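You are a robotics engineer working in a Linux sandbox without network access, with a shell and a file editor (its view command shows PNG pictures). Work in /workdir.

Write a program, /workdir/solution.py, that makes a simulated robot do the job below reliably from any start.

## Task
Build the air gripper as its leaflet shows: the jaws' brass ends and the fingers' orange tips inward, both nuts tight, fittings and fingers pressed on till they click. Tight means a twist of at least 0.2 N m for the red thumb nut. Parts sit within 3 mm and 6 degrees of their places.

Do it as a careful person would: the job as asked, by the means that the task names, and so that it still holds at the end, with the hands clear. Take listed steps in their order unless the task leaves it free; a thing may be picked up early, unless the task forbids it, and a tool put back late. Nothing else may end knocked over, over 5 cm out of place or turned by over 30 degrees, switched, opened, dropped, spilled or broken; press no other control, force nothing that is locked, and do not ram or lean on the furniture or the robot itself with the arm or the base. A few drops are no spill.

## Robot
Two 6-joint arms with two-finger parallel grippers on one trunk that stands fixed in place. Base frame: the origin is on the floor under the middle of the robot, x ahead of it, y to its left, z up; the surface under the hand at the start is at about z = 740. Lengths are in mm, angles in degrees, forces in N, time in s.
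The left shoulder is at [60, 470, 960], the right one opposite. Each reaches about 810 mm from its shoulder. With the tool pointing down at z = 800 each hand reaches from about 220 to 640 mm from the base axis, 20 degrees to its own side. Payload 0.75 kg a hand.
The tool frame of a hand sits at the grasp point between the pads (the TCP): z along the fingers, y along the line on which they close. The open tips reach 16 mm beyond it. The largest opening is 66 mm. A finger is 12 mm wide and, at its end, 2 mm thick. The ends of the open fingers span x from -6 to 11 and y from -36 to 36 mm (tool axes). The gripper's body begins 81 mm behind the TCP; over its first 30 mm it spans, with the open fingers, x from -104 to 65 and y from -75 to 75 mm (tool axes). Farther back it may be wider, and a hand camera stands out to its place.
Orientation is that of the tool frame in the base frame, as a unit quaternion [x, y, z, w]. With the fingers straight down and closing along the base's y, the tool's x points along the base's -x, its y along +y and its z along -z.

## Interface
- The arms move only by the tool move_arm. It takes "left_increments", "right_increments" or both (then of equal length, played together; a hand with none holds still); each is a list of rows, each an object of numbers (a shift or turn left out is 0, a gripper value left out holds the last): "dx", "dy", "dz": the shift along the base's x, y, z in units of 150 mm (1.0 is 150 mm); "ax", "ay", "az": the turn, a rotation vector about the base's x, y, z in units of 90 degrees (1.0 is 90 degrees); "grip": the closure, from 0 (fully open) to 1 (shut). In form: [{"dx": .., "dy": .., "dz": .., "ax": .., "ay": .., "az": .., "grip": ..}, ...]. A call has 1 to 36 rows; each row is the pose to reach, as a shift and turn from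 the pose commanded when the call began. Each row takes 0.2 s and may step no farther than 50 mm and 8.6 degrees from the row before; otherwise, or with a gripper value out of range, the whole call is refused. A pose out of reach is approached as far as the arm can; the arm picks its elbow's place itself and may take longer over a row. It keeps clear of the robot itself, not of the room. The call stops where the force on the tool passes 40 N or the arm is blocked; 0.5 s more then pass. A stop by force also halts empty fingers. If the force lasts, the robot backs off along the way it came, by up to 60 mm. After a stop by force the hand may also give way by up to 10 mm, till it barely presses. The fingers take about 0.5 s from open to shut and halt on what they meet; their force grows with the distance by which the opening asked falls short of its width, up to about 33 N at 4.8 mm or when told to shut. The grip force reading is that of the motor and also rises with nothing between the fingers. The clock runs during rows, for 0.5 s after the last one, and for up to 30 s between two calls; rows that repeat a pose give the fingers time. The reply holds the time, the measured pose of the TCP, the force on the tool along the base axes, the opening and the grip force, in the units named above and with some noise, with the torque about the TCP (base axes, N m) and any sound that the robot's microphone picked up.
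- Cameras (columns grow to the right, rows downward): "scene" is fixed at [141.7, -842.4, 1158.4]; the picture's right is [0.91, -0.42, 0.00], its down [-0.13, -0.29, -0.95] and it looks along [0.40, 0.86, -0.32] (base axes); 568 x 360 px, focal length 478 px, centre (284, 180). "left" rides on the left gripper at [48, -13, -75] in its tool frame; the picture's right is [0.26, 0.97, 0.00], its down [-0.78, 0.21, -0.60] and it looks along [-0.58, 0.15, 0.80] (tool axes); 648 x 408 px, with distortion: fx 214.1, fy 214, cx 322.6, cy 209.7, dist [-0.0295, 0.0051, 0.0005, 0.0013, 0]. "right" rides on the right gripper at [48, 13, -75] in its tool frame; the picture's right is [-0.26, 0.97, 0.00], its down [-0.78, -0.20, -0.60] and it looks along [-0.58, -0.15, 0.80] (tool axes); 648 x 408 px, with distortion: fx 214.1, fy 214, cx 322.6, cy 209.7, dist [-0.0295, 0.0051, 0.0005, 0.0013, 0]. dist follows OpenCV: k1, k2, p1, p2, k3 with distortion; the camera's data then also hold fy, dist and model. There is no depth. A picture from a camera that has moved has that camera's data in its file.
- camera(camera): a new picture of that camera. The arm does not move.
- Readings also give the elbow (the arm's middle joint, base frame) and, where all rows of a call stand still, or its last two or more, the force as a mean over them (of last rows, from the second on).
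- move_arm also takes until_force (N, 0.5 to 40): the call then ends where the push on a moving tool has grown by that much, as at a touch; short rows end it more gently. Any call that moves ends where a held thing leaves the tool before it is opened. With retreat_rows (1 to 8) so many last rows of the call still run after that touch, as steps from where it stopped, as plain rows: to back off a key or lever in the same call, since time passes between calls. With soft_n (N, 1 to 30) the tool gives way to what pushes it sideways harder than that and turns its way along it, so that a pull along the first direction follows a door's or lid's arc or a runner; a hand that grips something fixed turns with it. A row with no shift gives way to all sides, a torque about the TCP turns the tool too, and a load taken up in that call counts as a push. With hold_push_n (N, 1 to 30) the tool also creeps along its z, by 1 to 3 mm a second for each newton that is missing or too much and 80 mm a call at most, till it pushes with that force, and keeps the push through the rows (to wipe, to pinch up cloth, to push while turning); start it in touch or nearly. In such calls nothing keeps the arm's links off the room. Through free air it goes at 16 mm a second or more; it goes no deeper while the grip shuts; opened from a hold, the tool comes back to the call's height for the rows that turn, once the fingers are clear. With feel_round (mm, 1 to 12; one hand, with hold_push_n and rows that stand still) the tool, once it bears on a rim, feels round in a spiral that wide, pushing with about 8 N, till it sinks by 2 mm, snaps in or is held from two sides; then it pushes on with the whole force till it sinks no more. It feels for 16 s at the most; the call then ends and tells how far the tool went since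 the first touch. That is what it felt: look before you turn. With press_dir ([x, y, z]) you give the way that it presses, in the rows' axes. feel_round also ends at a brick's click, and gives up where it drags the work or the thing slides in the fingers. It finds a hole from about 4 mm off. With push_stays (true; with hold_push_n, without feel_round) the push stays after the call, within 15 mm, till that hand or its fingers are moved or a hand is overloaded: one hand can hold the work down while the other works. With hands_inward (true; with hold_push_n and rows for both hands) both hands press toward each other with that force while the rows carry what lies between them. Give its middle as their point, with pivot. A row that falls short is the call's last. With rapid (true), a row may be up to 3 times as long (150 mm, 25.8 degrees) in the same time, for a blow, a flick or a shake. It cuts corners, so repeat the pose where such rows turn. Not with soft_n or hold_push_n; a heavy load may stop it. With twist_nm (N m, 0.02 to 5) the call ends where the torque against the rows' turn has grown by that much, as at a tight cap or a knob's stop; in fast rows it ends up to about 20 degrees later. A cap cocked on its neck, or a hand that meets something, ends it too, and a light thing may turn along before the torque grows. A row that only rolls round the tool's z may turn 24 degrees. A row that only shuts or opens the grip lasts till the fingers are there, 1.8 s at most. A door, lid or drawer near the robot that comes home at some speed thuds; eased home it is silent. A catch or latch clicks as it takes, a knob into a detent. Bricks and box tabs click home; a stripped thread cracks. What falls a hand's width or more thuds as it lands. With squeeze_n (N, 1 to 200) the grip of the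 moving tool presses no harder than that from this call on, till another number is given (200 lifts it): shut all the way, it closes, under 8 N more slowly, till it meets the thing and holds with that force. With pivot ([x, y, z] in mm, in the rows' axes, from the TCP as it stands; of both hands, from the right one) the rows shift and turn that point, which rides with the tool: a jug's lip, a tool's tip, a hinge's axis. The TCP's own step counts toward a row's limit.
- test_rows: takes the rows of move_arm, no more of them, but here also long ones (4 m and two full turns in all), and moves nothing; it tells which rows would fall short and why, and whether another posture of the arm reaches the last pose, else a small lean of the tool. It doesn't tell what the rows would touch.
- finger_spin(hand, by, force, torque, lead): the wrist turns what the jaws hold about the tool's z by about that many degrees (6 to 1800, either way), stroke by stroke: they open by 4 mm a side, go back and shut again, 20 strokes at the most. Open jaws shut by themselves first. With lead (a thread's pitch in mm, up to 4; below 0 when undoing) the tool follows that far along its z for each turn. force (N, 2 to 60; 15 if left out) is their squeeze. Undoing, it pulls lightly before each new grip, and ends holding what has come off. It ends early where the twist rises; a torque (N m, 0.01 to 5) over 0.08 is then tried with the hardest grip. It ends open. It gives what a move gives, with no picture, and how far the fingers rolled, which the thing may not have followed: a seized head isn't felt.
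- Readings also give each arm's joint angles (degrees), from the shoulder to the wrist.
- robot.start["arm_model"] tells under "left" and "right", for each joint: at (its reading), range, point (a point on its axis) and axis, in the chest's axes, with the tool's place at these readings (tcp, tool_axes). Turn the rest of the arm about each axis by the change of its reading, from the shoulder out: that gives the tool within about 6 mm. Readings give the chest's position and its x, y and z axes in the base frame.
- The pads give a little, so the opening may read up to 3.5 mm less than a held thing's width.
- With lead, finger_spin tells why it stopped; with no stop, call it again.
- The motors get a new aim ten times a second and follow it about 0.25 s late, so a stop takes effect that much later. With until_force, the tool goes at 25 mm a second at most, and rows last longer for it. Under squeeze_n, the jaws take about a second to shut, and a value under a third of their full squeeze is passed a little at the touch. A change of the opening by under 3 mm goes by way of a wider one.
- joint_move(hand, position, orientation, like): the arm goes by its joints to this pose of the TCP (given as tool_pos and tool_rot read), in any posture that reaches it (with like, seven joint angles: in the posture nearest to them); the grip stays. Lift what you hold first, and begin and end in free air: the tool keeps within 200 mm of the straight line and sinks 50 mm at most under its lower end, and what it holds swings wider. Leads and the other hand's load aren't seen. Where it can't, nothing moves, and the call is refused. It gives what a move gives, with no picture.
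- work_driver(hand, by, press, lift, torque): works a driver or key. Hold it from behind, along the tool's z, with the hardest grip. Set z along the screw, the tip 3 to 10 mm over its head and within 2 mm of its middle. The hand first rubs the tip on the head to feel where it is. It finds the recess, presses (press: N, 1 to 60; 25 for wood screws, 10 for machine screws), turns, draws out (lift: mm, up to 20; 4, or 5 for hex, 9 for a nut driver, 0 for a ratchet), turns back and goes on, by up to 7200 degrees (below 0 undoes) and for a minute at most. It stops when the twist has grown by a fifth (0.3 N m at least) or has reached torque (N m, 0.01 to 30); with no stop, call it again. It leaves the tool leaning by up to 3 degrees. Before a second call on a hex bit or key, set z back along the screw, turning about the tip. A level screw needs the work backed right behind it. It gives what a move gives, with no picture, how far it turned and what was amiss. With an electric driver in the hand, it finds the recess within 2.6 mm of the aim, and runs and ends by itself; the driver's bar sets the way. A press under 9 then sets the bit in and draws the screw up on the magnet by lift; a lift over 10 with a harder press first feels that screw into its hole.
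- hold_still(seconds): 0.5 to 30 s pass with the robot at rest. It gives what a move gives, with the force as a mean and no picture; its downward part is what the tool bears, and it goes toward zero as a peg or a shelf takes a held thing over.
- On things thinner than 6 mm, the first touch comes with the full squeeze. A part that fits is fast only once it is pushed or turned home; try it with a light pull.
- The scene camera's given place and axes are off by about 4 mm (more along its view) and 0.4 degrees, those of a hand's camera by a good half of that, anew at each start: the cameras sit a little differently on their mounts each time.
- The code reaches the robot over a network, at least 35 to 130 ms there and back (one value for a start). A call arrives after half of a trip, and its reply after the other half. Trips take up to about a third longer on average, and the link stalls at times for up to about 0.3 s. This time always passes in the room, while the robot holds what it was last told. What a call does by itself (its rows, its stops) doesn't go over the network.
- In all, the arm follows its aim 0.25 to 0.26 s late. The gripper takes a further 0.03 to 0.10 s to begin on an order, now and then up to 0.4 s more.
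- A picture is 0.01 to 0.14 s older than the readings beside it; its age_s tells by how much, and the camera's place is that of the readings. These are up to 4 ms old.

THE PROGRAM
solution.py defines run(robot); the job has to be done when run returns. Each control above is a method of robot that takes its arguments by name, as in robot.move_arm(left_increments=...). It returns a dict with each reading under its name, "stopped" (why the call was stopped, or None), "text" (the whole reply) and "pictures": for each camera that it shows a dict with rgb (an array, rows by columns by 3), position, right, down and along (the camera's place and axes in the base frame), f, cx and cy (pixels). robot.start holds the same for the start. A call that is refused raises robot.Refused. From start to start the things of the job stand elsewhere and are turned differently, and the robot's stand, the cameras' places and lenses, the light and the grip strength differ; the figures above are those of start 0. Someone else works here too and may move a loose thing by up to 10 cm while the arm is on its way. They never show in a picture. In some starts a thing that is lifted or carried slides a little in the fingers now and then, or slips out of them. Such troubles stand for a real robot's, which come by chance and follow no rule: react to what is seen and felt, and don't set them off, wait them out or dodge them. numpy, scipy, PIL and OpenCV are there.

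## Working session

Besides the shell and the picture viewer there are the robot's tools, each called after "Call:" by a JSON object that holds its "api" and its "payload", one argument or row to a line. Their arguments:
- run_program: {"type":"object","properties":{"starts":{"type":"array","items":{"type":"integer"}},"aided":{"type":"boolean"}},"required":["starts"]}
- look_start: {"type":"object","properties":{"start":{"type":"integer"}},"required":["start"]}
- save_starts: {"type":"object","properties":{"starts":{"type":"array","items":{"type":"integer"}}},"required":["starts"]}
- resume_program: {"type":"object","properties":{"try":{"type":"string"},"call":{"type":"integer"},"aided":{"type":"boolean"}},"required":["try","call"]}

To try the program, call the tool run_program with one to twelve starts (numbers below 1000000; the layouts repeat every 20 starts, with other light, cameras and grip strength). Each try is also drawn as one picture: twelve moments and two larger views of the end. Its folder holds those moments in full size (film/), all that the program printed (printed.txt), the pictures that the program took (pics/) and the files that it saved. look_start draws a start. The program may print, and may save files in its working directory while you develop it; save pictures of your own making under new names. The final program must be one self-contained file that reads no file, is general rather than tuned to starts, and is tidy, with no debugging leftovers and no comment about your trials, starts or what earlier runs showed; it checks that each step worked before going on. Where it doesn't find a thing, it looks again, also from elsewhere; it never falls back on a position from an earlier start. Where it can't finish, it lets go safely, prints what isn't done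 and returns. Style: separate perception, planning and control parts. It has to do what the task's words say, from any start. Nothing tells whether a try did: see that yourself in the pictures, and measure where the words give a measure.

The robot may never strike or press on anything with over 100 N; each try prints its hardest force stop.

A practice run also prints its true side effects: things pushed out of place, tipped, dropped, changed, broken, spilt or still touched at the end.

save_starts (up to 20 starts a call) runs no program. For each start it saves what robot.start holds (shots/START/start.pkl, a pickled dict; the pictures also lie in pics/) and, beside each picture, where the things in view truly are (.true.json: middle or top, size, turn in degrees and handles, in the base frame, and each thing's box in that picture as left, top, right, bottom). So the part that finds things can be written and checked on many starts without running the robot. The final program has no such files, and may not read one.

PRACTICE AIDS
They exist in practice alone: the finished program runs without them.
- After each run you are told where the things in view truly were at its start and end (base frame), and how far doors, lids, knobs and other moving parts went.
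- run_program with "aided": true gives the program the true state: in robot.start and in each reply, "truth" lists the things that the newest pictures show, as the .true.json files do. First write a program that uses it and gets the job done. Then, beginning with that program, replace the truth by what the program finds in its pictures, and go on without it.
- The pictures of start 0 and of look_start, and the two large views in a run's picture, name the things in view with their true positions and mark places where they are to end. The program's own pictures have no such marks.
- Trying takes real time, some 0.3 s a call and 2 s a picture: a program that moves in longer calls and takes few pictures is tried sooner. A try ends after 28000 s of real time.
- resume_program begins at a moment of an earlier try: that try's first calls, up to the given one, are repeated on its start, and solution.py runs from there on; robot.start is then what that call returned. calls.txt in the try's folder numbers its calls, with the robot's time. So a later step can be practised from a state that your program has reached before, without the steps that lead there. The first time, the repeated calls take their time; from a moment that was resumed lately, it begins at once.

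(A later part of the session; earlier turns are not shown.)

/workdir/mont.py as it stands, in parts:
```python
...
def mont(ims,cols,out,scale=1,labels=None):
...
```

Call:
{"api": "run_program", "payload": {
  "starts": [520,522,525,528,530,532,534,537,547,551,559,563]
}}

```text
start 520: the program ran to its end; ended at 985 s after 573 calls; force stops 0; side effects: none; picture: runs/040_start520/film.png
truly, at the start (base frame, mm): gripper piston middle [534.0, 123.0, 773.0], turned 113.0 degrees; jaw guide middle [401.0, -202.0, 748.0], turned -78.0 degrees; blue cover plate middle [494.0, -328.0, 754.0], turned -81.0 degrees; sliding jaw middle [615.0, -205.0, 755.0], turned 96.0 degrees; yellow sensor middle [402.0, 127.0, 766.0], turned 113.0 degrees; sliding jaw middle [562.0, -351.0, 755.0], turned -63.0 degrees; yellow sensor middle [458.0, 150.0, 766.0], turned 113.0 degrees; gripper finger middle [637.0, -275.0, 766.0], turned -85.0 degrees; air fitting middle [424.0, 76.0, 761.0], turned 113.0 degrees; red thumb nut middle [445.0, 26.0, 769.0], turned 113.0 degrees; gripper finger middle [650.0, -369.0, 766.0], turned 85.0 degrees; air fitting middle [479.0, 100.0, 761.0], turned 113.0 degrees; red thumb nut middle [500.0, 49.0, 769.0], turned 113.0 degrees; kit board middle [479.0, 100.0, 752.0], turned -67.0 degrees; plate rest middle [494.0, -328.0, 746.0], turned -81.0 degrees
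truly, at the end (base frame, mm): gripper piston middle [525.0, -120.0, 795.0], turned 59.0 degrees; jaw guide middle [525.0, -120.0, 806.0], turned -90.0 degrees; blue cover plate middle [525.0, -119.0, 816.0], turned -90.0 degrees; yellow sensor middle [525.0, -38.0, 788.0], turned 150.0 degrees; sliding jaw middle [525.0, -101.0, 817.0], turned 90.0 degrees; yellow sensor middle [525.0, -202.0, 788.0], turned 105.0 degrees; gripper finger middle [525.0, -139.0, 846.0], turned -90.0 degrees; air fitting middle [482.0, -95.0, 787.0], turned 91.0 degrees; red thumb nut middle [525.0, -174.0, 832.0], turned 56.0 degrees; gripper finger middle [525.0, -103.0, 846.0], turned 90.0 degrees; air fitting middle [482.0, -145.0, 787.0], turned 44.0 degrees; red thumb nut middle [525.0, -66.0, 832.0], turned 74.0 degrees; plate rest middle [495.0, -328.0, 746.0], turned -81.0 degrees; steel shaft middle [480.0, -531.0, 760.0], turned -90.0 degrees; steel shaft middle [480.0, -563.0, 760.0], turned -90.0 degrees; kit board middle [475.0, 97.0, 752.0], turned -67.0 degrees
Starting over with the jaw: the jaw isn't where it was.
The gripper is built.

start 522: the program ran to its end; ended at 897 s after 518 calls; force stops 0; side effects: none; picture: runs/040_start522/film.png
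truly, at the start (base frame, mm): gripper piston middle [487.0, 100.0, 773.0], turned 123.0 degrees; jaw guide middle [377.0, -335.0, 748.0], turned -122.0 degrees; blue cover plate middle [524.0, -309.0, 754.0], turned -86.0 degrees; sliding jaw middle [656.0, -170.0, 755.0], turned 105.0 degrees; yellow sensor middle [357.0, 80.0, 766.0], turned 123.0 degrees; sliding jaw middle [600.0, -383.0, 755.0], turned -123.0 degrees; yellow sensor middle [407.0, 113.0, 766.0], turned 123.0 degrees; gripper finger middle [602.0, -258.0, 766.0], turned -104.0 degrees; air fitting middle [387.0, 34.0, 761.0], turned 123.0 degrees; red thumb nut middle [417.0, -12.0, 769.0], turned 123.0 degrees; gripper finger middle [554.0, -412.0, 766.0], turned 99.0 degrees; air fitting middle [437.0, 67.0, 761.0], turned 123.0 degrees; red thumb nut middle [467.0, 21.0, 769.0], turned 123.0 degrees; kit board middle [437.0, 67.0, 752.0], turned -57.0 degrees; plate rest middle [524.0, -309.0, 746.0], turned -86.0 degrees
truly, at the end (base frame, mm): gripper piston middle [525.0, -121.0, 795.0], turned 77.0 degrees; jaw guide middle [525.0, -120.0, 806.0], turned -90.0 degrees; blue cover plate middle [525.0, -120.0, 816.0], turned -91.0 degrees; sliding jaw middle [525.0, -101.0, 817.0], turned 89.0 degrees; yellow sensor middle [525.0, -38.0, 788.0], turned 148.0 degrees; sliding jaw middle [524.0, -141.0, 817.0], turned -91.0 degrees; yellow sensor middle [525.0, -202.0, 788.0], turned 119.0 degrees; gripper finger middle [524.0, -138.0, 846.0], turned -91.0 degrees; air fitting middle [482.0, -95.0, 787.0], turned 101.0 degrees; red thumb nut middle [525.0, -174.0, 832.0], turned 73.0 degrees; gripper finger middle [525.0, -104.0, 846.0], turned 89.0 degrees; air fitting middle [482.0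, -145.0, 787.0], turned 105.0 degrees; red thumb nut middle [525.0, -66.0, 832.0], turned 91.0 degrees; plate rest middle [523.0, -309.0, 746.0], turned -86.0 degrees; steel shaft middle [480.0, -531.0, 760.0], turned -90.0 degrees; steel shaft middle [480.0, -563.0, 760.0], turned -90.0 degrees
Starting over with the fitting: the fitting isn't where it was.
The gripper is built.

start 525: the program ran to its end; ended at 1008 s after 600 calls; force stops 0; side effects: none; picture: runs/040_start525/film.png
truly, at the start (base frame, mm): gripper piston middle [584.0, 118.0, 773.0], turned 70.0 degrees; jaw guide middle [349.0, -275.0, 748.0], turned -110.0 degrees; blue cover plate middle [462.0, -316.0, 754.0], turned -90.0 degrees; sliding jaw middle [586.0, -297.0, 755.0], turned 96.0 degrees; yellow sensor middle [491.0, 211.0, 766.0], turned 70.0 degrees; sliding jaw middle [608.0, -372.0, 755.0], turned -122.0 degrees; yellow sensor middle [547.0, 190.0, 766.0], turned 70.0 degrees; gripper finger middle [649.0, -207.0, 766.0], turned -97.0 degrees; air fitting middle [472.0, 160.0, 761.0], turned 70.0 degrees; red thumb nut middle [453.0, 108.0, 769.0], turned 70.0 degrees; gripper finger middle [674.0, -288.0, 766.0], turned 74.0 degrees; air fitting middle [528.0, 139.0, 761.0], turned 70.0 degrees; red thumb nut middle [509.0, 87.0, 769.0], turned 70.0 degrees; kit board middle [528.0, 139.0, 752.0], turned -110.0 degrees; plate rest middle [462.0, -316.0, 746.0], turned -90.0 degrees
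truly, at the end (base frame, mm): jaw guide middle [525.0, -120.0, 806.0], turned -90.0 degrees; blue cover plate middle [525.0, -120.0, 816.0], turned -90.0 degrees; yellow sensor middle [525.0, -202.0, 788.0], turned 60.0 degrees; gripper finger middle [525.0, -137.0, 846.0], turned -91.0 degrees; air fitting middle [482.0, -145.0, 787.0], turned 1.0 degrees; red thumb nut middle [525.0, -174.0, 832.0], turned -19.0 degrees; gripper finger middle [525.0, -102.0, 846.0], turned 89.0 degrees; air fitting middle [482.0, -95.0, 787.0], turned 0.0 degrees; red thumb nut middle [525.0, -66.0, 832.0], turned -9.0 degrees; plate rest middle [462.0, -316.0, 746.0], turned -90.0 degrees; steel shaft middle [480.0, -531.0, 760.0], turned -90.0 degrees; steel shaft middle [480.0, -563.0, 760.0], turned -90.0 degrees; steel shaft middle [480.0, -595.0, 760.0], turned -90.0 degrees; shaft cradle middle [480.0, -595.0, 749.0], turned -90.0 degrees; kit board middle [528.0, 140.0, 752.0], turned -110.0 degrees; steel shaft middle [480.0, -627.0, 760.0], turned -90.0 degrees
The gripper is built.

start 528: the program ran to its end; ended at 929 s after 547 calls; force stops 0; side effects: none; picture: runs/040_start528/film.png
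truly, at the start (base frame, mm): gripper piston middle [452.0, 74.0, 773.0], turned 75.0 degrees; jaw guide middle [358.0, -314.0, 748.0], turned -99.0 degrees; blue cover plate middle [462.0, -309.0, 754.0], turned -108.0 degrees; sliding jaw middle [576.0, -330.0, 755.0], turned 129.0 degrees; yellow sensor middle [351.0, 159.0, 766.0], turned 75.0 degrees; sliding jaw middle [541.0, -278.0, 755.0], turned -85.0 degrees; yellow sensor middle [409.0, 143.0, 766.0], turned 75.0 degrees; gripper finger middle [591.0, -271.0, 766.0], turned -127.0 degrees; air fitting middle [336.0, 106.0, 761.0], turned 75.0 degrees; red thumb nut middle [322.0, 53.0, 769.0], turned 75.0 degrees; gripper finger middle [686.0, -332.0, 766.0], turned 89.0 degrees; air fitting middle [394.0, 90.0, 761.0], turned 75.0 degrees; red thumb nut middle [380.0, 37.0, 769.0], turned 75.0 degrees; kit board middle [394.0, 90.0, 752.0], turned -105.0 degrees; steel shaft middle [480.0, -659.0, 760.0], turned -90.0 degrees; steel shaft middle [480.0, -627.0, 760.0], turned -90.0 degrees
truly, at the end (base frame, mm): gripper piston middle [525.0, -120.0, 796.0], turned 44.0 degrees; jaw guide middle [524.0, -120.0, 806.0], turned -90.0 degrees; blue cover plate middle [525.0, -120.0, 816.0], turned 90.0 degrees; sliding jaw middle [524.0, -102.0, 817.0], turned 89.0 degrees; yellow sensor middle [525.0, -202.0, 788.0], turned 75.0 degrees; sliding jaw middle [524.0, -142.0, 817.0], turned -90.0 degrees; yellow sensor middle [525.0, -38.0, 788.0], turned 90.0 degrees; gripper finger middle [524.0, -104.0, 846.0], turned 89.0 degrees; air fitting middle [482.0, -95.0, 787.0], turned 43.0 degrees; red thumb nut middle [525.0, -174.0, 832.0], turned 13.0 degrees; gripper finger middle [524.0, -139.0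, 846.0], turned -90.0 degrees; red thumb nut middle [525.0, -66.0, 832.0], turned 28.0 degrees; plate rest middle [456.0, -311.0, 746.0], turned -102.0 degrees; steel shaft middle [480.0, -531.0, 760.0], turned -90.0 degrees; kit board middle [392.0, 89.0, 752.0], turned -105.0 degrees; steel shaft middle [480.0, -563.0, 760.0], turned -90.0 degrees
Trying again: stopped in row 9 (right hand): the held thing left the tool; the commanded pose is now the measured one.
Starting over with the cover: the fingers don't hold the part.
Trying again: stopped in row 9 (right hand): the held thing left the tool; the commanded pose is now the measured one.
Starting over with the cover: the fingers don't hold the part.
The gripper is built.

start 530: the program ran to its end; ended at 952 s after 542 calls; force stops 0; side effects: none; picture: runs/040_start530/film.png
truly, at the start (base frame, mm): gripper piston middle [475.0, 66.0, 773.0], turned 89.0 degrees; jaw guide middle [402.0, -219.0, 748.0], turned -78.0 degrees; blue cover plate middle [524.0, -324.0, 754.0], turned -114.0 degrees; sliding jaw middle [609.0, -255.0, 755.0], turned 103.0 degrees; yellow sensor middle [356.0, 122.0, 766.0], turned 89.0 degrees; sliding jaw middle [604.0, -340.0, 755.0], turned -84.0 degrees; yellow sensor middle [416.0, 121.0, 766.0], turned 89.0 degrees; gripper finger middle [695.0, -224.0, 766.0], turned -91.0 degrees; air fitting middle [355.0, 67.0, 761.0], turned 89.0 degrees; red thumb nut middle [355.0, 12.0, 769.0], turned 89.0 degrees; gripper finger middle [656.0, -322.0, 766.0], turned 122.0 degrees; air fitting middle [415.0, 66.0, 761.0], turned 89.0 degrees; red thumb nut middle [415.0, 11.0, 769.0], turned 89.0 degrees; kit board middle [415.0, 66.0, 752.0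], turned -91.0 degrees; plate rest middle [524.0, -324.0, 746.0], turned -114.0 degrees
truly, at the end (base frame, mm): gripper piston middle [525.0, -120.0, 795.0], turned 45.0 degrees; jaw guide middle [525.0, -120.0, 806.0], turned -90.0 degrees; blue cover plate middle [525.0, -120.0, 816.0], turned -90.0 degrees; yellow sensor middle [525.0, -38.0, 788.0], turned 120.0 degrees; sliding jaw middle [525.0, -141.0, 817.0], turned -90.0 degrees; yellow sensor middle [525.0, -202.0, 788.0], turned 90.0 degrees; gripper finger middle [525.0, -102.0, 846.0], turned 89.0 degrees; air fitting middle [482.0, -95.0, 787.0], turned 60.0 degrees; red thumb nut middle [525.0, -174.0, 832.0], turned 25.0 degrees; gripper finger middle [525.0, -138.0, 846.0], turned -90.0 degrees; air fitting middle [482.0, -145.0, 787.0], turned 60.0 degrees; red thumb nut middle [525.0, -66.0, 832.0], turned 37.0 degrees; plate rest middle [524.0, -324.0, 746.0], turned -114.0 degrees; steel shaft middle [480.0, -531.0, 760.0], turned -90.0 degrees; steel shaft middle [480.0, -563.0, 760.0], turned -90.0 degrees; kit board middle [415.0, 67.0, 752.0], turned -91.0 degrees
The gripper is built.

start 532: the program ran to its end; ended at 922 s after 537 calls; force stops 0; side effects: none; picture: runs/040_start532/film.png
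truly, at the start (base frame, mm): gripper piston middle [588.0, 63.0, 773.0], turned 82.0 degrees; jaw guide middle [366.0, -236.0, 748.0], turned -71.0 degrees; blue cover plate middle [507.0, -358.0, 754.0], turned -91.0 degrees; sliding jaw middle [569.0, -300.0, 755.0], turned 101.0 degrees; yellow sensor middle [477.0, 134.0, 766.0], turned 82.0 degrees; sliding jaw middle [622.0, -353.0, 755.0], turned -61.0 degrees; yellow sensor middle [536.0, 126.0, 766.0], turned 82.0 degrees; gripper finger middle [639.0, -301.0, 766.0], turned -82.0 degrees; air fitting middle [469.0, 79.0, 761.0], turned 82.0 degrees; red thumb nut middle [462.0, 25.0, 769.0], turned 82.0 degrees; gripper finger middle [624.0, -408.0, 766.0], turned 94.0 degrees; air fitting middle [529.0, 71.0, 761.0], turned 82.0 degrees; red thumb nut middle [521.0, 17.0, 769.0], turned 82.0 degrees; plate rest middle [507.0, -358.0, 746.0], turned -91.0 degrees; kit board middle [529.0, 71.0, 752.0], turned -98.0 degrees; steel shaft middle [480.0, -531.0, 760.0], turned -90.0 degrees
truly, at the end (base frame, mm): gripper piston middle [525.0, -120.0, 796.0], turned 22.0 degrees; jaw guide middle [525.0, -120.0, 806.0], turned -90.0 degrees; blue cover plate middle [525.0, -120.0, 816.0], turned -90.0 degrees; sliding jaw middle [524.0, -101.0, 817.0], turned 90.0 degrees; sliding jaw middle [525.0, -141.0, 817.0], turned -91.0 degrees; yellow sensor middle [525.0, -202.0, 788.0], turned 77.0 degrees; gripper finger middle [525.0, -138.0, 846.0], turned -91.0 degrees; air fitting middle [482.0, -95.0, 787.0], turned 63.0 degrees; red thumb nut middle [525.0, -174.0, 832.0], turned 30.0 degrees; gripper finger middle [524.0, -104.0, 846.0], turned 90.0 degrees; air fitting middle [482.0, -145.0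, 787.0], turned 17.0 degrees; red thumb nut middle [525.0, -66.0, 832.0], turned 72.0 degrees; plate rest middle [507.0, -358.0, 746.0], turned -91.0 degrees; steel shaft middle [480.0, -531.0, 760.0], turned -90.0 degrees; steel shaft middle [480.0, -563.0, 760.0], turned -90.0 degrees; steel shaft middle [480.0, -595.0, 760.0], turned -90.0 degrees
The gripper is built.

start 534: the program ran to its end; ended at 1224 s after 667 calls; force stops 0; side effects: none; picture: runs/040_start534/film.png
truly, at the start (base frame, mm): gripper piston middle [515.0, 146.0, 773.0], turned 117.0 degrees; jaw guide middle [333.0, -233.0, 748.0], turned -122.0 degrees; blue cover plate middle [545.0, -309.0, 754.0], turned -113.0 degrees; sliding jaw middle [657.0, -189.0, 755.0], turned 68.0 degrees; yellow sensor middle [383.0, 142.0, 766.0], turned 117.0 degrees; sliding jaw middle [621.0, -305.0, 755.0], turned -105.0 degrees; yellow sensor middle [436.0, 169.0, 766.0], turned 117.0 degrees; gripper finger middle [665.0, -280.0, 766.0], turned -83.0 degrees; air fitting middle [407.0, 93.0, 761.0], turned 117.0 degrees; red thumb nut middle [432.0, 43.0, 769.0], turned 117.0 degrees; gripper finger middle [634.0, -371.0, 766.0], turned 86.0 degrees; air fitting middle [461.0, 119.0, 761.0], turned 117.0 degrees; red thumb nut middle [486.0, 70.0, 769.0], turned 117.0 degrees; kit board middle [461.0, 119.0, 752.0], turned -63.0 degrees; plate rest middle [545.0, -309.0, 746.0], turned -113.0 degrees
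truly, at the end (base frame, mm): jaw guide middle [525.0, -120.0, 806.0], turned -90.0 degrees; blue cover plate middle [525.0, -120.0, 816.0], turned -90.0 degrees; sliding jaw middle [525.0, -101.0, 817.0], turned 90.0 degrees; yellow sensor middle [525.0, -202.0, 788.0], turned 108.0 degrees; gripper finger middle [525.0, -103.0, 846.0], turned 90.0 degrees; air fitting middle [482.0, -95.0, 787.0], turned 89.0 degrees; red thumb nut middle [525.0, -174.0, 832.0], turned 61.0 degrees; gripper finger middle [525.0, -139.0, 846.0], turned -90.0 degrees; air fitting middle [482.0, -145.0, 787.0], turned 45.0 degrees; red thumb nut middle [525.0, -66.0, 832.0], turned 26.0 degrees; plate rest middle [545.0, -308.0, 746.0], turned -113.0 degrees; steel shaft middle [480.0, -531.0, 760.0], turned -90.0 degrees; steel shaft middle [480.0, -563.0, 760.0], turned -90.0 degrees; kit board middle [462.0, 120.0, 752.0], turned -64.0 degrees; steel shaft middle [480.0, -595.0, 760.0], turned -90.0 degrees; shaft cradle middle [480.0, -595.0, 749.0], turned -90.0 degrees
Trying again: stopped in row 7 (right hand): the held thing left the tool; the commanded pose is now the measured one.
Starting over with the jaw: the fingers don't hold the part.
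Starting over with the nut: the nut isn't where it was.
Trying again: stopped in row 8 (right hand): the held thing left the tool; the commanded pose is now the measured one.
Starting over with the finger: the fingers don't hold the part.
The gripper is built.

start 537: the program ran to its end; ended at 960 s after 560 calls; force stops 0; side effects: none; picture: runs/040_start537/film.png
truly, at the start (base frame, mm): gripper piston middle [522.0, 138.0, 773.0], turned 106.0 degrees; jaw guide middle [442.0, -372.0, 748.0], turned -95.0 degrees; blue cover plate middle [565.0, -341.0, 754.0], turned -90.0 degrees; sliding jaw middle [649.0, -211.0, 755.0], turned 126.0 degrees; yellow sensor middle [391.0, 158.0, 766.0], turned 106.0 degrees; sliding jaw middle [631.0, -351.0, 755.0], turned -66.0 degrees; yellow sensor middle [449.0, 174.0, 766.0], turned 106.0 degrees; gripper finger middle [669.0, -275.0, 766.0], turned -114.0 degrees; air fitting middle [407.0, 105.0, 761.0], turned 106.0 degrees; red thumb nut middle [422.0, 52.0, 769.0], turned 106.0 degrees; gripper finger middle [691.0, -365.0, 766.0], turned 94.0 degrees; air fitting middle [464.0, 122.0, 761.0], turned 106.0 degrees; red thumb nut middle [480.0, 69.0, 769.0], turned 106.0 degrees; kit board middle [464.0, 122.0, 752.0], turned -74.0 degrees; plate rest middle [565.0, -341.0, 746.0], turned -90.0 degrees
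truly, at the end (base frame, mm): gripper piston middle [525.0, -121.0, 795.0], turned 59.0 degrees; jaw guide middle [524.0, -120.0, 806.0], turned -90.0 degrees; blue cover plate middle [524.0, -120.0, 816.0], turned -90.0 degrees; yellow sensor middle [525.0, -38.0, 788.0], turned 120.0 degrees; sliding jaw middle [524.0, -101.0, 817.0], turned 90.0 degrees; yellow sensor middle [525.0, -202.0, 788.0], turned 106.0 degrees; gripper finger middle [524.0, -139.0, 846.0], turned -91.0 degrees; air fitting middle [482.0, -95.0, 787.0], turned 90.0 degrees; red thumb nut middle [525.0, -174.0, 832.0], turned 37.0 degrees; gripper finger middle [524.0, -104.0, 846.0], turned 89.0 degrees; air fitting middle [482.0, -145.0, 787.0], turned 46.0 degrees; red thumb nut middle [525.0, -66.0, 832.0], turned 68.0 degrees; plate rest middle [565.0, -341.0, 746.0], turned -90.0 degrees; steel shaft middle [480.0, -531.0, 760.0], turned -90.0 degrees; steel shaft middle [480.0, -563.0, 760.0], turned -90.0 degrees; kit board middle [464.0, 122.0, 752.0], turned -74.0 degrees
Starting over with the piston: the piston isn't where it was.
The gripper is built.

start 547: the program ran to its end; ended at 1080 s after 599 calls; force stops 0; side effects: none; picture: runs/040_start547/film.png
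truly, at the start (base frame, mm): gripper piston middle [507.0, 141.0, 773.0], turned 111.0 degrees; jaw guide middle [383.0, -273.0, 748.0], turned -85.0 degrees; blue cover plate middle [508.0, -317.0, 754.0], turned -65.0 degrees; sliding jaw middle [619.0, -198.0, 755.0], turned 82.0 degrees; yellow sensor middle [375.0, 150.0, 766.0], turned 111.0 degrees; sliding jaw middle [657.0, -204.0, 755.0], turned -121.0 degrees; yellow sensor middle [431.0, 171.0, 766.0], turned 111.0 degrees; gripper finger middle [654.0, -150.0, 766.0], turned -77.0 degrees; air fitting middle [394.0, 99.0, 761.0], turned 111.0 degrees; red thumb nut middle [414.0, 47.0, 769.0], turned 111.0 degrees; gripper finger middle [683.0, -259.0, 766.0], turned 84.0 degrees; air fitting middle [451.0, 120.0, 761.0], turned 111.0 degrees; red thumb nut middle [470.0, 69.0, 769.0], turned 111.0 degrees; kit board middle [451.0, 120.0, 752.0], turned -69.0 degrees; plate rest middle [508.0, -317.0, 746.0], turned -65.0 degrees
truly, at the end (base frame, mm): gripper piston middle [525.0, -121.0, 795.0], turned 58.0 degrees; jaw guide middle [524.0, -120.0, 806.0], turned -90.0 degrees; blue cover plate middle [525.0, -121.0, 816.0], turned 90.0 degrees; sliding jaw middle [525.0, -101.0, 817.0], turned 90.0 degrees; yellow sensor middle [525.0, -202.0, 788.0], turned 105.0 degrees; yellow sensor middle [525.0, -38.0, 788.0], turned -1.0 degrees; gripper finger middle [525.0, -104.0, 846.0], turned 90.0 degrees; air fitting middle [482.0, -95.0, 787.0], turned 76.0 degrees; red thumb nut middle [525.0, -174.0, 832.0], turned 55.0 degrees; gripper finger middle [525.0, -137.0, 846.0], turned -90.0 degrees; air fitting middle [482.0, -145.0, 787.0], turned 45.0 degrees; red thumb nut middle [525.0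, -66.0, 832.0], turned 66.0 degrees; plate rest middle [507.0, -317.0, 746.0], turned -65.0 degrees; steel shaft middle [480.0, -531.0, 760.0], turned -90.0 degrees; kit board middle [448.0, 118.0, 752.0], turned -69.0 degrees; steel shaft middle [480.0, -563.0, 760.0], turned -90.0 degrees
Starting over with the jaw: the jaw isn't where it was.
Trying again: the jaw catches on its way in.
The gripper is built.

start 551: the program ran to its end; ended at 1079 s after 602 calls; force stops 0; side effects: none; picture: runs/040_start551/film.png
truly, at the start (base frame, mm): gripper piston middle [562.0, 173.0, 773.0], turned 120.0 degrees; jaw guide middle [329.0, -251.0, 748.0], turned -78.0 degrees; blue cover plate middle [449.0, -331.0, 754.0], turned -106.0 degrees; sliding jaw middle [637.0, -227.0, 755.0], turned 100.0 degrees; yellow sensor middle [431.0, 162.0, 766.0], turned 120.0 degrees; sliding jaw middle [536.0, -356.0, 755.0], turned -58.0 degrees; yellow sensor middle [483.0, 191.0, 766.0], turned 120.0 degrees; gripper finger middle [619.0, -301.0, 766.0], turned -80.0 degrees; air fitting middle [458.0, 114.0, 761.0], turned 120.0 degrees; red thumb nut middle [485.0, 66.0, 769.0], turned 120.0 degrees; gripper finger middle [552.0, -272.0, 766.0], turned 71.0 degrees; air fitting middle [510.0, 143.0, 761.0], turned 120.0 degrees; red thumb nut middle [537.0, 95.0, 769.0], turned 120.0 degrees; plate rest middle [449.0, -331.0, 746.0], turned -106.0 degrees; kit board middle [510.0, 143.0, 752.0], turned -60.0 degrees
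truly, at the end (base frame, mm): jaw guide middle [525.0, -120.0, 806.0], turned -90.0 degrees; blue cover plate middle [525.0, -120.0, 816.0], turned -90.0 degrees; yellow sensor middle [525.0, -202.0, 788.0], turned 119.0 degrees; yellow sensor middle [525.0, -38.0, 788.0], turned -121.0 degrees; gripper finger middle [524.0, -139.0, 846.0], turned -90.0 degrees; air fitting middle [482.0, -95.0, 787.0], turned 61.0 degrees; red thumb nut middle [525.0, -174.0, 832.0], turned 45.0 degrees; gripper finger middle [524.0, -105.0, 846.0], turned 89.0 degrees; air fitting middle [482.0, -145.0, 787.0], turned 44.0 degrees; red thumb nut middle [525.0, -66.0, 832.0], turned 56.0 degrees; plate rest middle [448.0, -331.0, 746.0], turned -106.0 degrees; steel shaft middle [480.0, -531.0, 760.0], turned -90.0 degrees; steel shaft middle [480.0, -563.0, 760.0], turned -90.0 degrees; kit board middle [509.0, 143.0, 752.0], turned -60.0 degrees; steel shaft middle [480.0, -595.0, 760.0], turned -90.0 degrees; shaft cradle middle [480.0, -595.0, 749.0], turned -90.0 degrees
Trying again: the sensor catches on its way in.
Starting over with the jaw: the jaw isn't where it was.
The gripper is built.

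start 559: the program ran to its end; ended at 1050 s after 599 calls; force stops 0; side effects: none; picture: runs/040_start559/film.png
truly, at the start (base frame, mm): gripper piston middle [488.0, 95.0, 773.0], turned 67.0 degrees; jaw guide middle [317.0, -199.0, 748.0], turned -48.0 degrees; blue cover plate middle [492.0, -370.0, 754.0], turned -88.0 degrees; sliding jaw middle [531.0, -243.0, 755.0], turned 80.0 degrees; yellow sensor middle [399.0, 193.0, 766.0], turned 67.0 degrees; sliding jaw middle [748.0, -267.0, 755.0], turned -102.0 degrees; yellow sensor middle [454.0, 169.0, 766.0], turned 67.0 degrees; gripper finger middle [570.0, -280.0, 766.0], turned -81.0 degrees; air fitting middle [377.0, 143.0, 761.0], turned 67.0 degrees; red thumb nut middle [356.0, 92.0, 769.0], turned 67.0 degrees; gripper finger middle [579.0, -376.0, 766.0], turned 105.0 degrees; air fitting middle [433.0, 119.0, 761.0], turned 67.0 degrees; red thumb nut middle [411.0, 68.0, 769.0], turned 67.0 degrees; kit board middle [433.0, 119.0, 752.0], turned -113.0 degrees; plate rest middle [492.0, -370.0, 746.0], turned -88.0 degrees; steel shaft middle [480.0, -531.0, 760.0], turned -90.0 degrees
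truly, at the end (base frame, mm): gripper piston middle [525.0, -120.0, 795.0], turned 16.0 degrees; jaw guide middle [526.0, -120.0, 806.0], turned -90.0 degrees; blue cover plate middle [525.0, -120.0, 816.0], turned -90.0 degrees; sliding jaw middle [526.0, -99.0, 817.0], turned 89.0 degrees; yellow sensor middle [525.0, -38.0, 788.0], turned -45.0 degrees; yellow sensor middle [525.0, -202.0, 788.0], turned 62.0 degrees; gripper finger middle [526.0, -138.0, 846.0], turned -90.0 degrees; air fitting middle [482.0, -145.0, 787.0], turned 0.0 degrees; red thumb nut middle [525.0, -174.0, 832.0], turned 4.0 degrees; gripper finger middle [525.0, -102.0, 846.0], turned 89.0 degrees; air fitting middle [482.0, -95.0, 787.0], turned -1.0 degrees; red thumb nut middle [525.0, -66.0, 832.0], turned 34.0 degrees; plate rest middle [492.0, -370.0, 746.0], turned -88.0 degrees; steel shaft middle [480.0, -531.0, 760.0], turned -90.0 degrees; kit board middle [430.0, 121.0, 752.0], turned -113.0 degrees; steel shaft middle [480.0, -563.0, 760.0], turned -90.0 degrees
Trying again: the piston catches on its way in.
Trying again: the place on the mat isn't free any more.
The gripper is built.

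start 563: the program ran to its end; ended at 971 s after 563 calls; force stops 0; side effects: none; picture: runs/040_start563/film.png
truly, at the start (base frame, mm): gripper piston middle [476.0, 114.0, 773.0], turned 86.0 degrees; jaw guide middle [378.0, -220.0, 748.0], turned -76.0 degrees; blue cover plate middle [538.0, -309.0, 754.0], turned -72.0 degrees; sliding jaw middle [673.0, -152.0, 755.0], turned 119.0 degrees; yellow sensor middle [361.0, 178.0, 766.0], turned 86.0 degrees; sliding jaw middle [609.0, -236.0, 755.0], turned -76.0 degrees; yellow sensor middle [421.0, 174.0, 766.0], turned 86.0 degrees; gripper finger middle [659.0, -252.0, 766.0], turned -96.0 degrees; air fitting middle [356.0, 123.0, 761.0], turned 86.0 degrees; red thumb nut middle [352.0, 69.0, 769.0], turned 86.0 degrees; gripper finger middle [677.0, -332.0, 766.0], turned 92.0 degrees; air fitting middle [416.0, 119.0, 761.0], turned 86.0 degrees; red thumb nut middle [412.0, 64.0, 769.0], turned 86.0 degrees; steel shaft middle [480.0, -659.0, 760.0], turned -90.0 degrees; jig plate middle [525.0, -840.0, 773.0], turned -90.0 degrees; steel shaft middle [480.0, -627.0, 760.0], turned -90.0 degrees
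truly, at the end (base frame, mm): gripper piston middle [525.0, -121.0, 795.0], turned 34.0 degrees; jaw guide middle [524.0, -120.0, 806.0], turned -90.0 degrees; blue cover plate middle [525.0, -121.0, 816.0], turned -90.0 degrees; yellow sensor middle [525.0, -202.0, 788.0], turned 90.0 degrees; yellow sensor middle [525.0, -38.0, 788.0], turned 90.0 degrees; gripper finger middle [524.0, -138.0, 846.0], turned -90.0 degrees; air fitting middle [482.0, -95.0, 787.0], turned 45.0 degrees; red thumb nut middle [525.0, -174.0, 832.0], turned 31.0 degrees; gripper finger middle [525.0, -104.0, 846.0], turned 90.0 degrees; air fitting middle [482.0, -145.0, 787.0], turned 30.0 degrees; red thumb nut middle [525.0, -66.0, 832.0], turned 48.0 degrees; plate rest middle [538.0, -309.0, 746.0], turned -72.0 degrees; steel shaft middle [480.0, -531.0, 760.0], turned -90.0 degrees; kit board middle [416.0, 120.0, 752.0], turned -94.0 degrees; steel shaft middle [480.0, -563.0, 760.0], turned -90.0 degrees; steel shaft middle [480.0, -595.0, 760.0], turned -90.0 degrees
The gripper is built.
```

```bash
cd /workdir; cmp solution.py old/final_039.py && echo same; for s in 528 534; do echo == $s; cat runs/040_start$s/printed.txt; grep -n -i -E "left the tool|thud|crack" runs/040_start$s/calls.txt | cut -c1-300; done; head -5 runs/040_start528/calls.txt | cut -c1-300; echo; grep -c -i -E "thud|crack" runs/039_start*/calls.txt runs/040_start*/calls.txt
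```

```text
same
== 528
Trying again: stopped in row 9 (right hand): the held thing left the tool; the commanded pose is now the measured one.
Starting over with the cover: the fingers don't hold the part.
Trying again: stopped in row 9 (right hand): the held thing left the tool; the commanded pose is now the measured one.
Starting over with the cover: the fingers don't hold the part.
The gripper is built.
== 534
Trying again: stopped in row 7 (right hand): the held thing left the tool; the commanded pose is now the measured one.
Starting over with the jaw: the fingers don't hold the part.
Starting over with the nut: the nut isn't where it was.
Trying again: stopped in row 8 (right hand): the held thing left the tool; the commanded pose is now the measured one.
Starting over with the finger: the fingers don't hold the part.
The gripper is built.
1 3.6 s move_arm
2 5.8 s move_arm
3 5.9 s camera
4 9.7 s move_arm
5 12.7 s move_arm

runs/039_start501/calls.txt:0
runs/039_start503/calls.txt:0
runs/039_start504/calls.txt:0
runs/039_start506/calls.txt:0
runs/039_start507/calls.txt:0
runs/039_start509/calls.txt:0
runs/039_start511/calls.txt:0
runs/039_start513/calls.txt:0
runs/039_start515/calls.txt:0
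runs/039_start516/calls.txt:0
runs/039_start518/calls.txt:0
runs/039_start519/calls.txt:0
runs/040_start520/calls.txt:0
runs/040_start522/calls.txt:0
runs/040_start525/calls.txt:0
runs/040_start528/calls.txt:0
runs/040_start530/calls.txt:0
runs/040_start532/calls.txt:0
runs/040_start534/calls.txt:0
runs/040_start537/calls.txt:0
runs/040_start547/calls.txt:0
runs/040_start551/calls.txt:0
runs/040_start559/calls.txt:0
runs/040_start563/calls.txt:0
```

View /workdir/runs/040_start528/film.png

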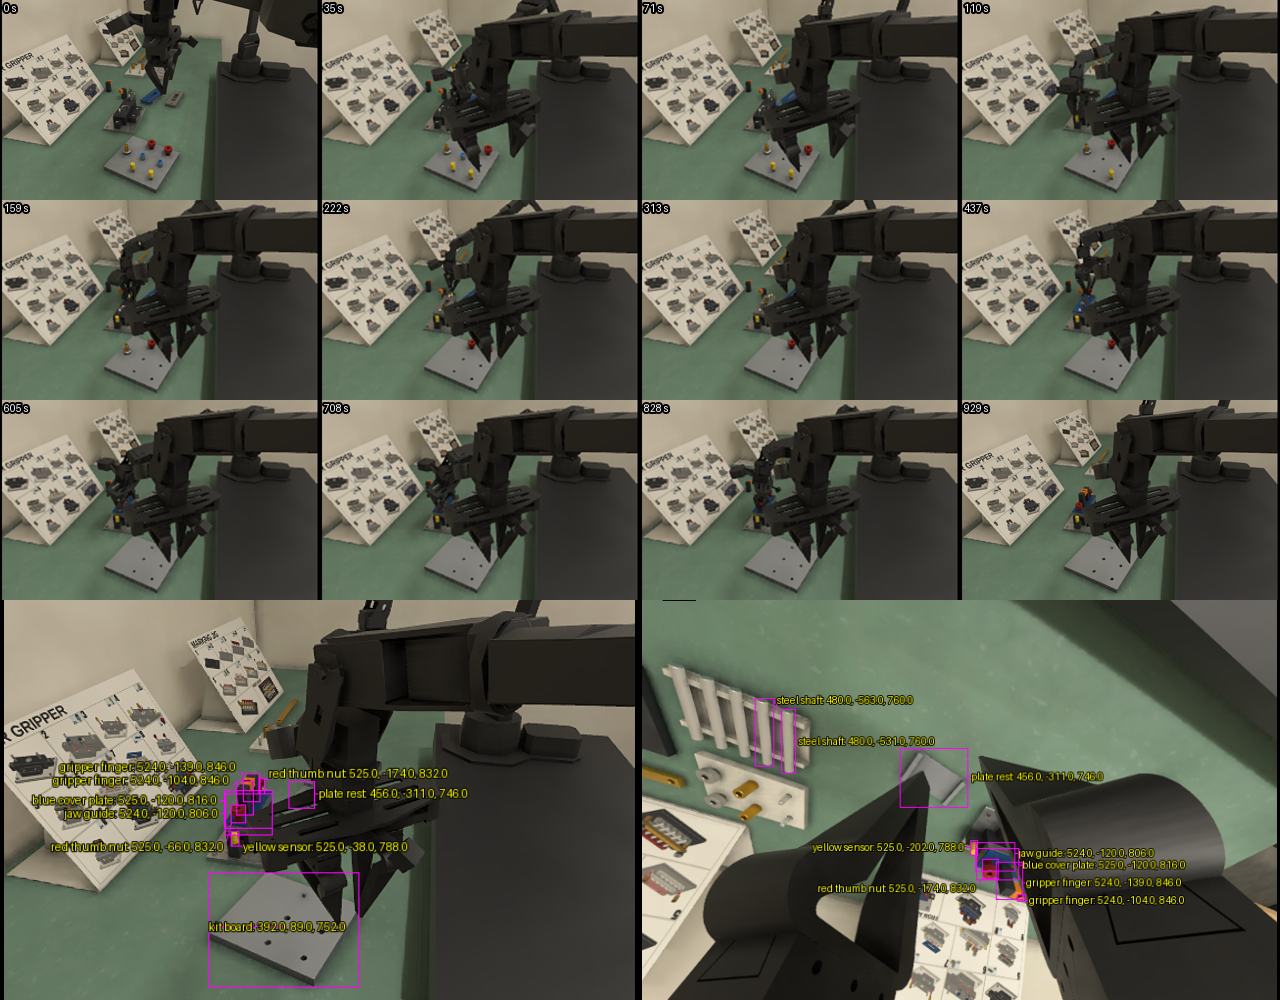

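View /workdir/runs/040_start534/film.png

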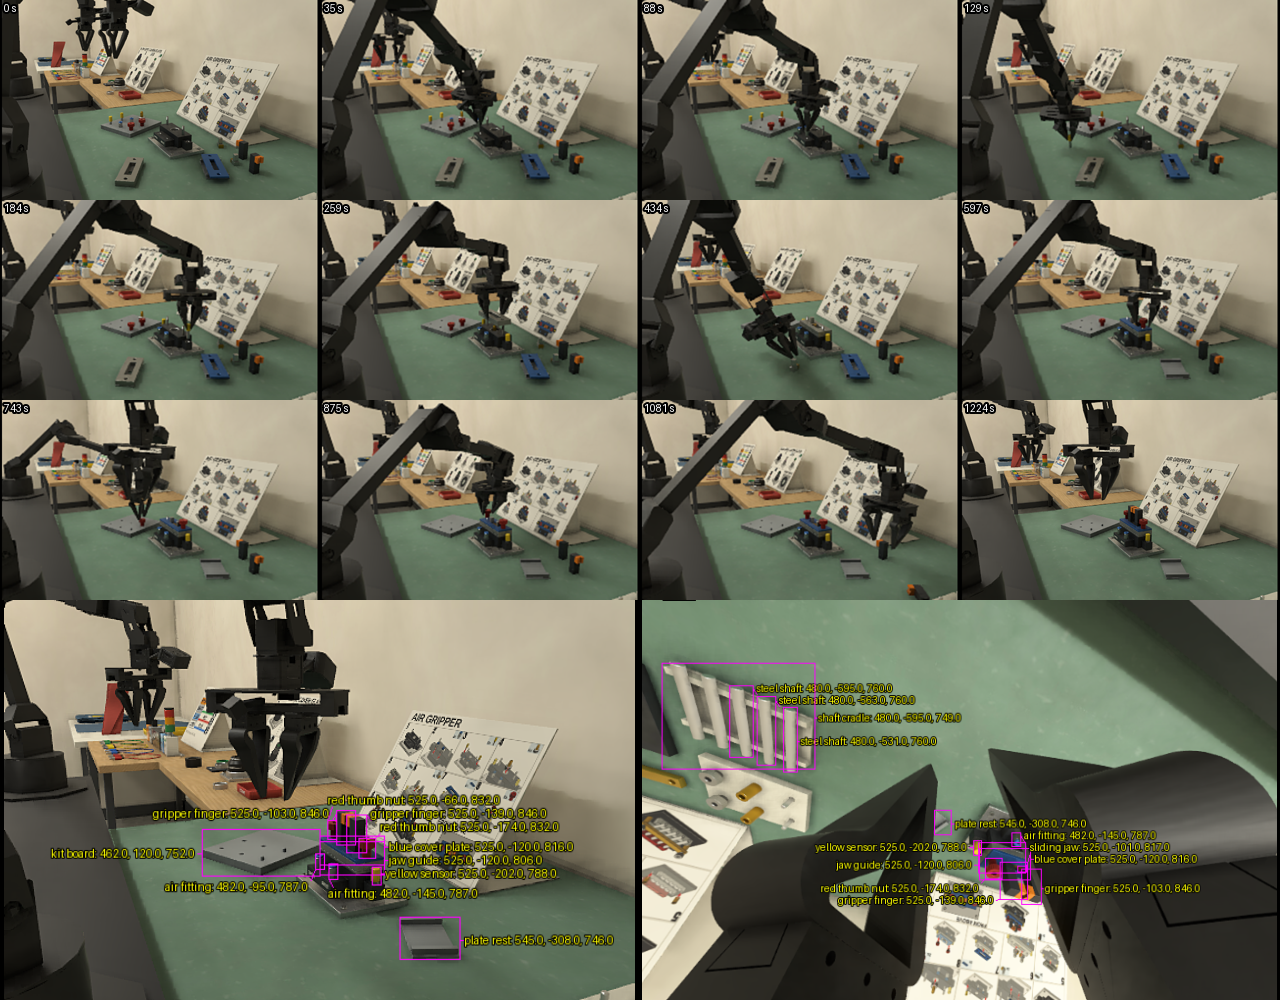

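```bash
cd /workdir; cat mont.py; for r in 040_start528 040_start525 040_start532 040_start534 039_start509; do echo == $r; ls runs/$r/pics | grep -c png; ls runs/$r/pics | grep png | tail -8 | tr '\n' ' '; echo; done; ls runs/040_start528/pics | tail -3; f=$(ls runs/040_start528/pics/*.json | tail -1); cat $f | head -40
```

```text
import cv2,numpy as np,sys
def mont(ims,cols,out,scale=1,labels=None):
    h=max(i.shape[0] for i in ims);w=max(i.shape[1] for i in ims)
    rows=(len(ims)+cols-1)//cols
    M=np.zeros((rows*h,cols*w,3),np.uint8)
    for k,i in enumerate(ims):
        r,c=divmod(k,cols)
        M[r*h:r*h+i.shape[0],c*w:c*w+i.shape[1]]=i
    if scale!=1: M=cv2.resize(M,None,fx=scale,fy=scale,interpolation=cv2.INTER_CUBIC if scale>1 else cv2.INTER_AREA)
    if labels:
        for k,l in enumerate(labels):
            r,c=divmod(k,cols)
            cv2.putText(M,str(l),(int(c*w*scale)+4,int(r*h*scale)+16),cv2.FONT_HERSHEY_SIMPLEX,0.5,(0,0,0),3)
            cv2.putText(M,str(l),(int(c*w*scale)+4,int(r*h*scale)+16),cv2.FONT_HERSHEY_SIMPLEX,0.5,(0,255,255),1)
    cv2.imwrite(out,M)
if __name__=='__main__':
    out=sys.argv[1];cols=int(sys.argv[2]);sc=float(sys.argv[3])
    mont([cv2.imread(p) for p in sys.argv[4:]],cols,out,sc,[p.split('/')[-1][:-4] for p in sys.argv[4:]])
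== 040_start528
89
571_right.png 573_right.png 579_right.png 584_right.png 589_right.png 591_right.png 593_right.png 602_right.png 
== 040_start525
93
622_right.png 624_right.png 632_right.png 637_right.png 642_right.png 645_right.png 647_right.png 655_right.png 
== 040_start532
85
560_right.png 562_right.png 568_right.png 573_right.png 578_right.png 580_right.png 582_right.png 592_right.png 
== 040_start534
104
693_right.png 696_right.png 702_right.png 707_right.png 713_right.png 715_right.png 717_right.png 725_right.png 
== 039_start509
92
618_right.png 620_right.png 628_right.png 630_right.png 635_right.png 638_right.png 640_right.png 648_right.png 
593_right.png
602_right.json
602_right.png
{"position": [506.0, -186.8, 970.4], "right": [-0.9579, 0.2816, -0.0558], "down": [0.1945, 0.7796, 0.5954], "along": [0.2112, 0.5595, -0.8015], "f": 214.1, "cx": 322.6, "cy": 209.7, "fy": 214.0, "dist": [-0.0295, 0.0051, 0.0005, 0.0013, 0], "model": "radial", "age_s": 0.046}
```

```bash
cd /workdir; cat > t57.py <<'E'
import cv2,glob,json,numpy as np,sys
from mont import mont
def crop(p,P,half=90):
    j=json.load(open(p[:-4]+'.json')); d=np.array(P)-j['position']
    z=d@j['along']
    if z<30: return None
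    u=j['cx']+j['f']*(d@j['right'])/z; v=j['cy']+j['f']*(d@j['down'])/z
    im=cv2.imread(p)
    if not(30<u<im.shape[1]-30 and 20<v<im.shape[0]-20): return None
    h=int(np.clip(j['f']*110/z,45,170))
    return cv2.resize(cv2.getRectSubPix(im,(2*h,2*h),(u,v)),(250,250),interpolation=cv2.INTER_CUBIC)
ims=[];lab=[]
for r in sys.argv[2:]:
    ps=sorted(glob.glob(f'runs/{r}/pics/*.png'))
    got=[(p,crop(p,[515,-110,800])) for p in ps if 'left' not in p]
    got=[g for g in got if g[1] is not None]
    n=len(got)
    for k in [int(n*.42),int(n*.55),int(n*.7),n-3,n-1]:
        ims.append(got[k][1]); lab.append(r[-3:]+' '+got[k][0].split('/')[-1][:-4])
mont(ims,5,sys.argv[1],1,lab)
E
python3 t57.py v/chk.png 040_start528 040_start525 040_start532 040_start534 039_start509
```

```text
(no output)
```

View /workdir/v/chk.png

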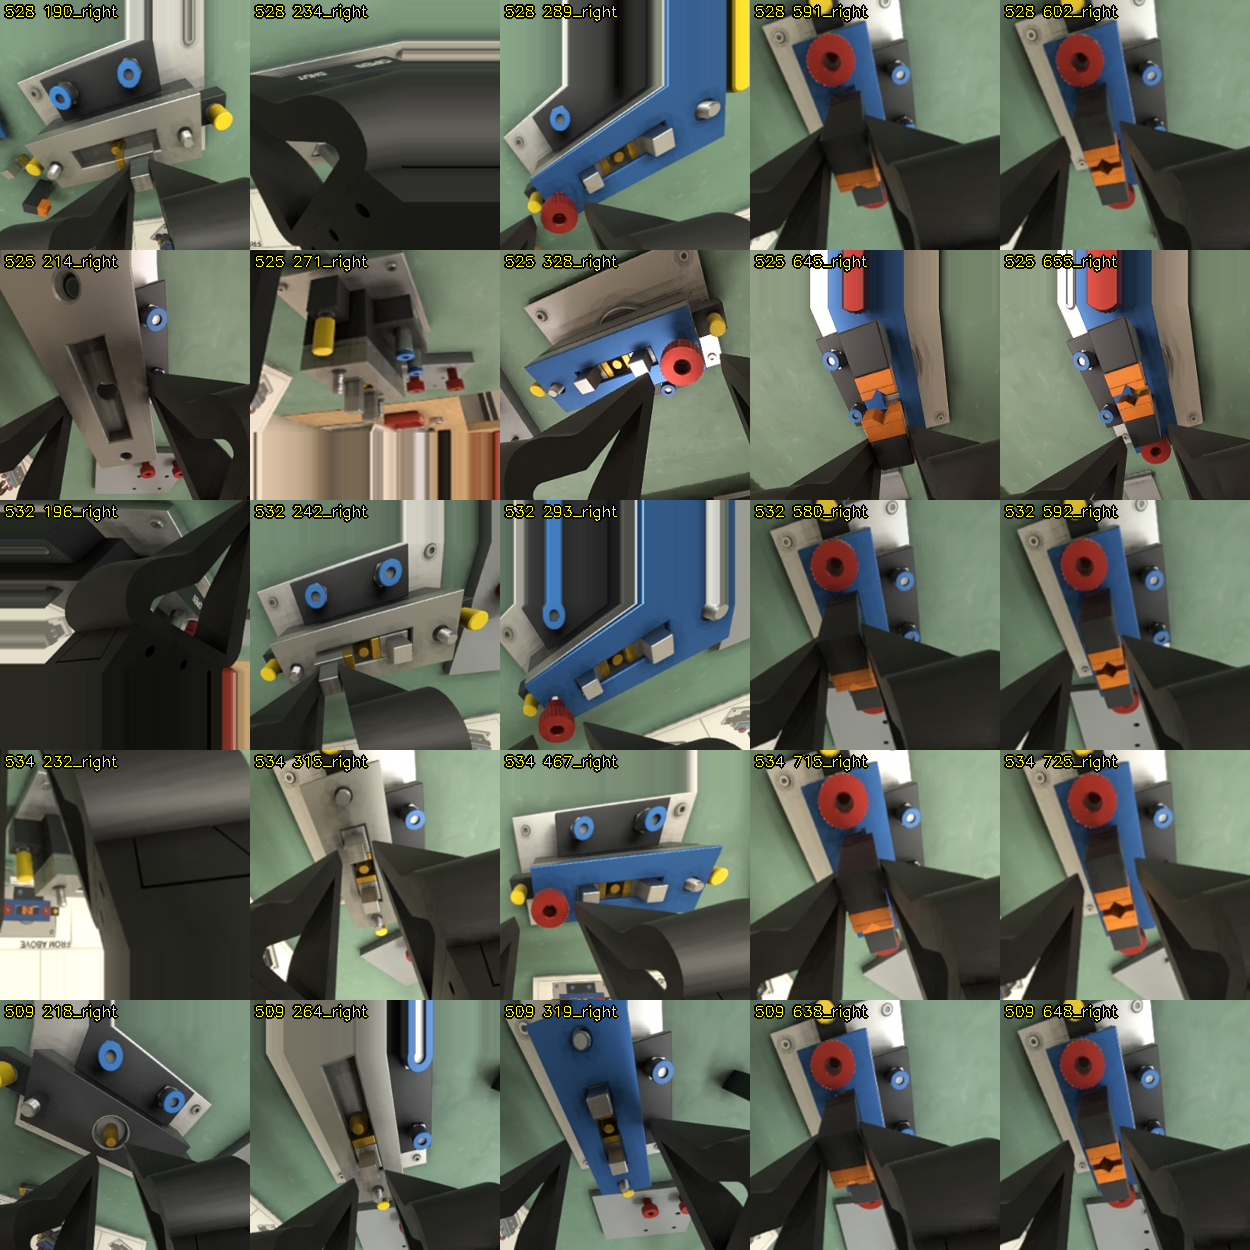

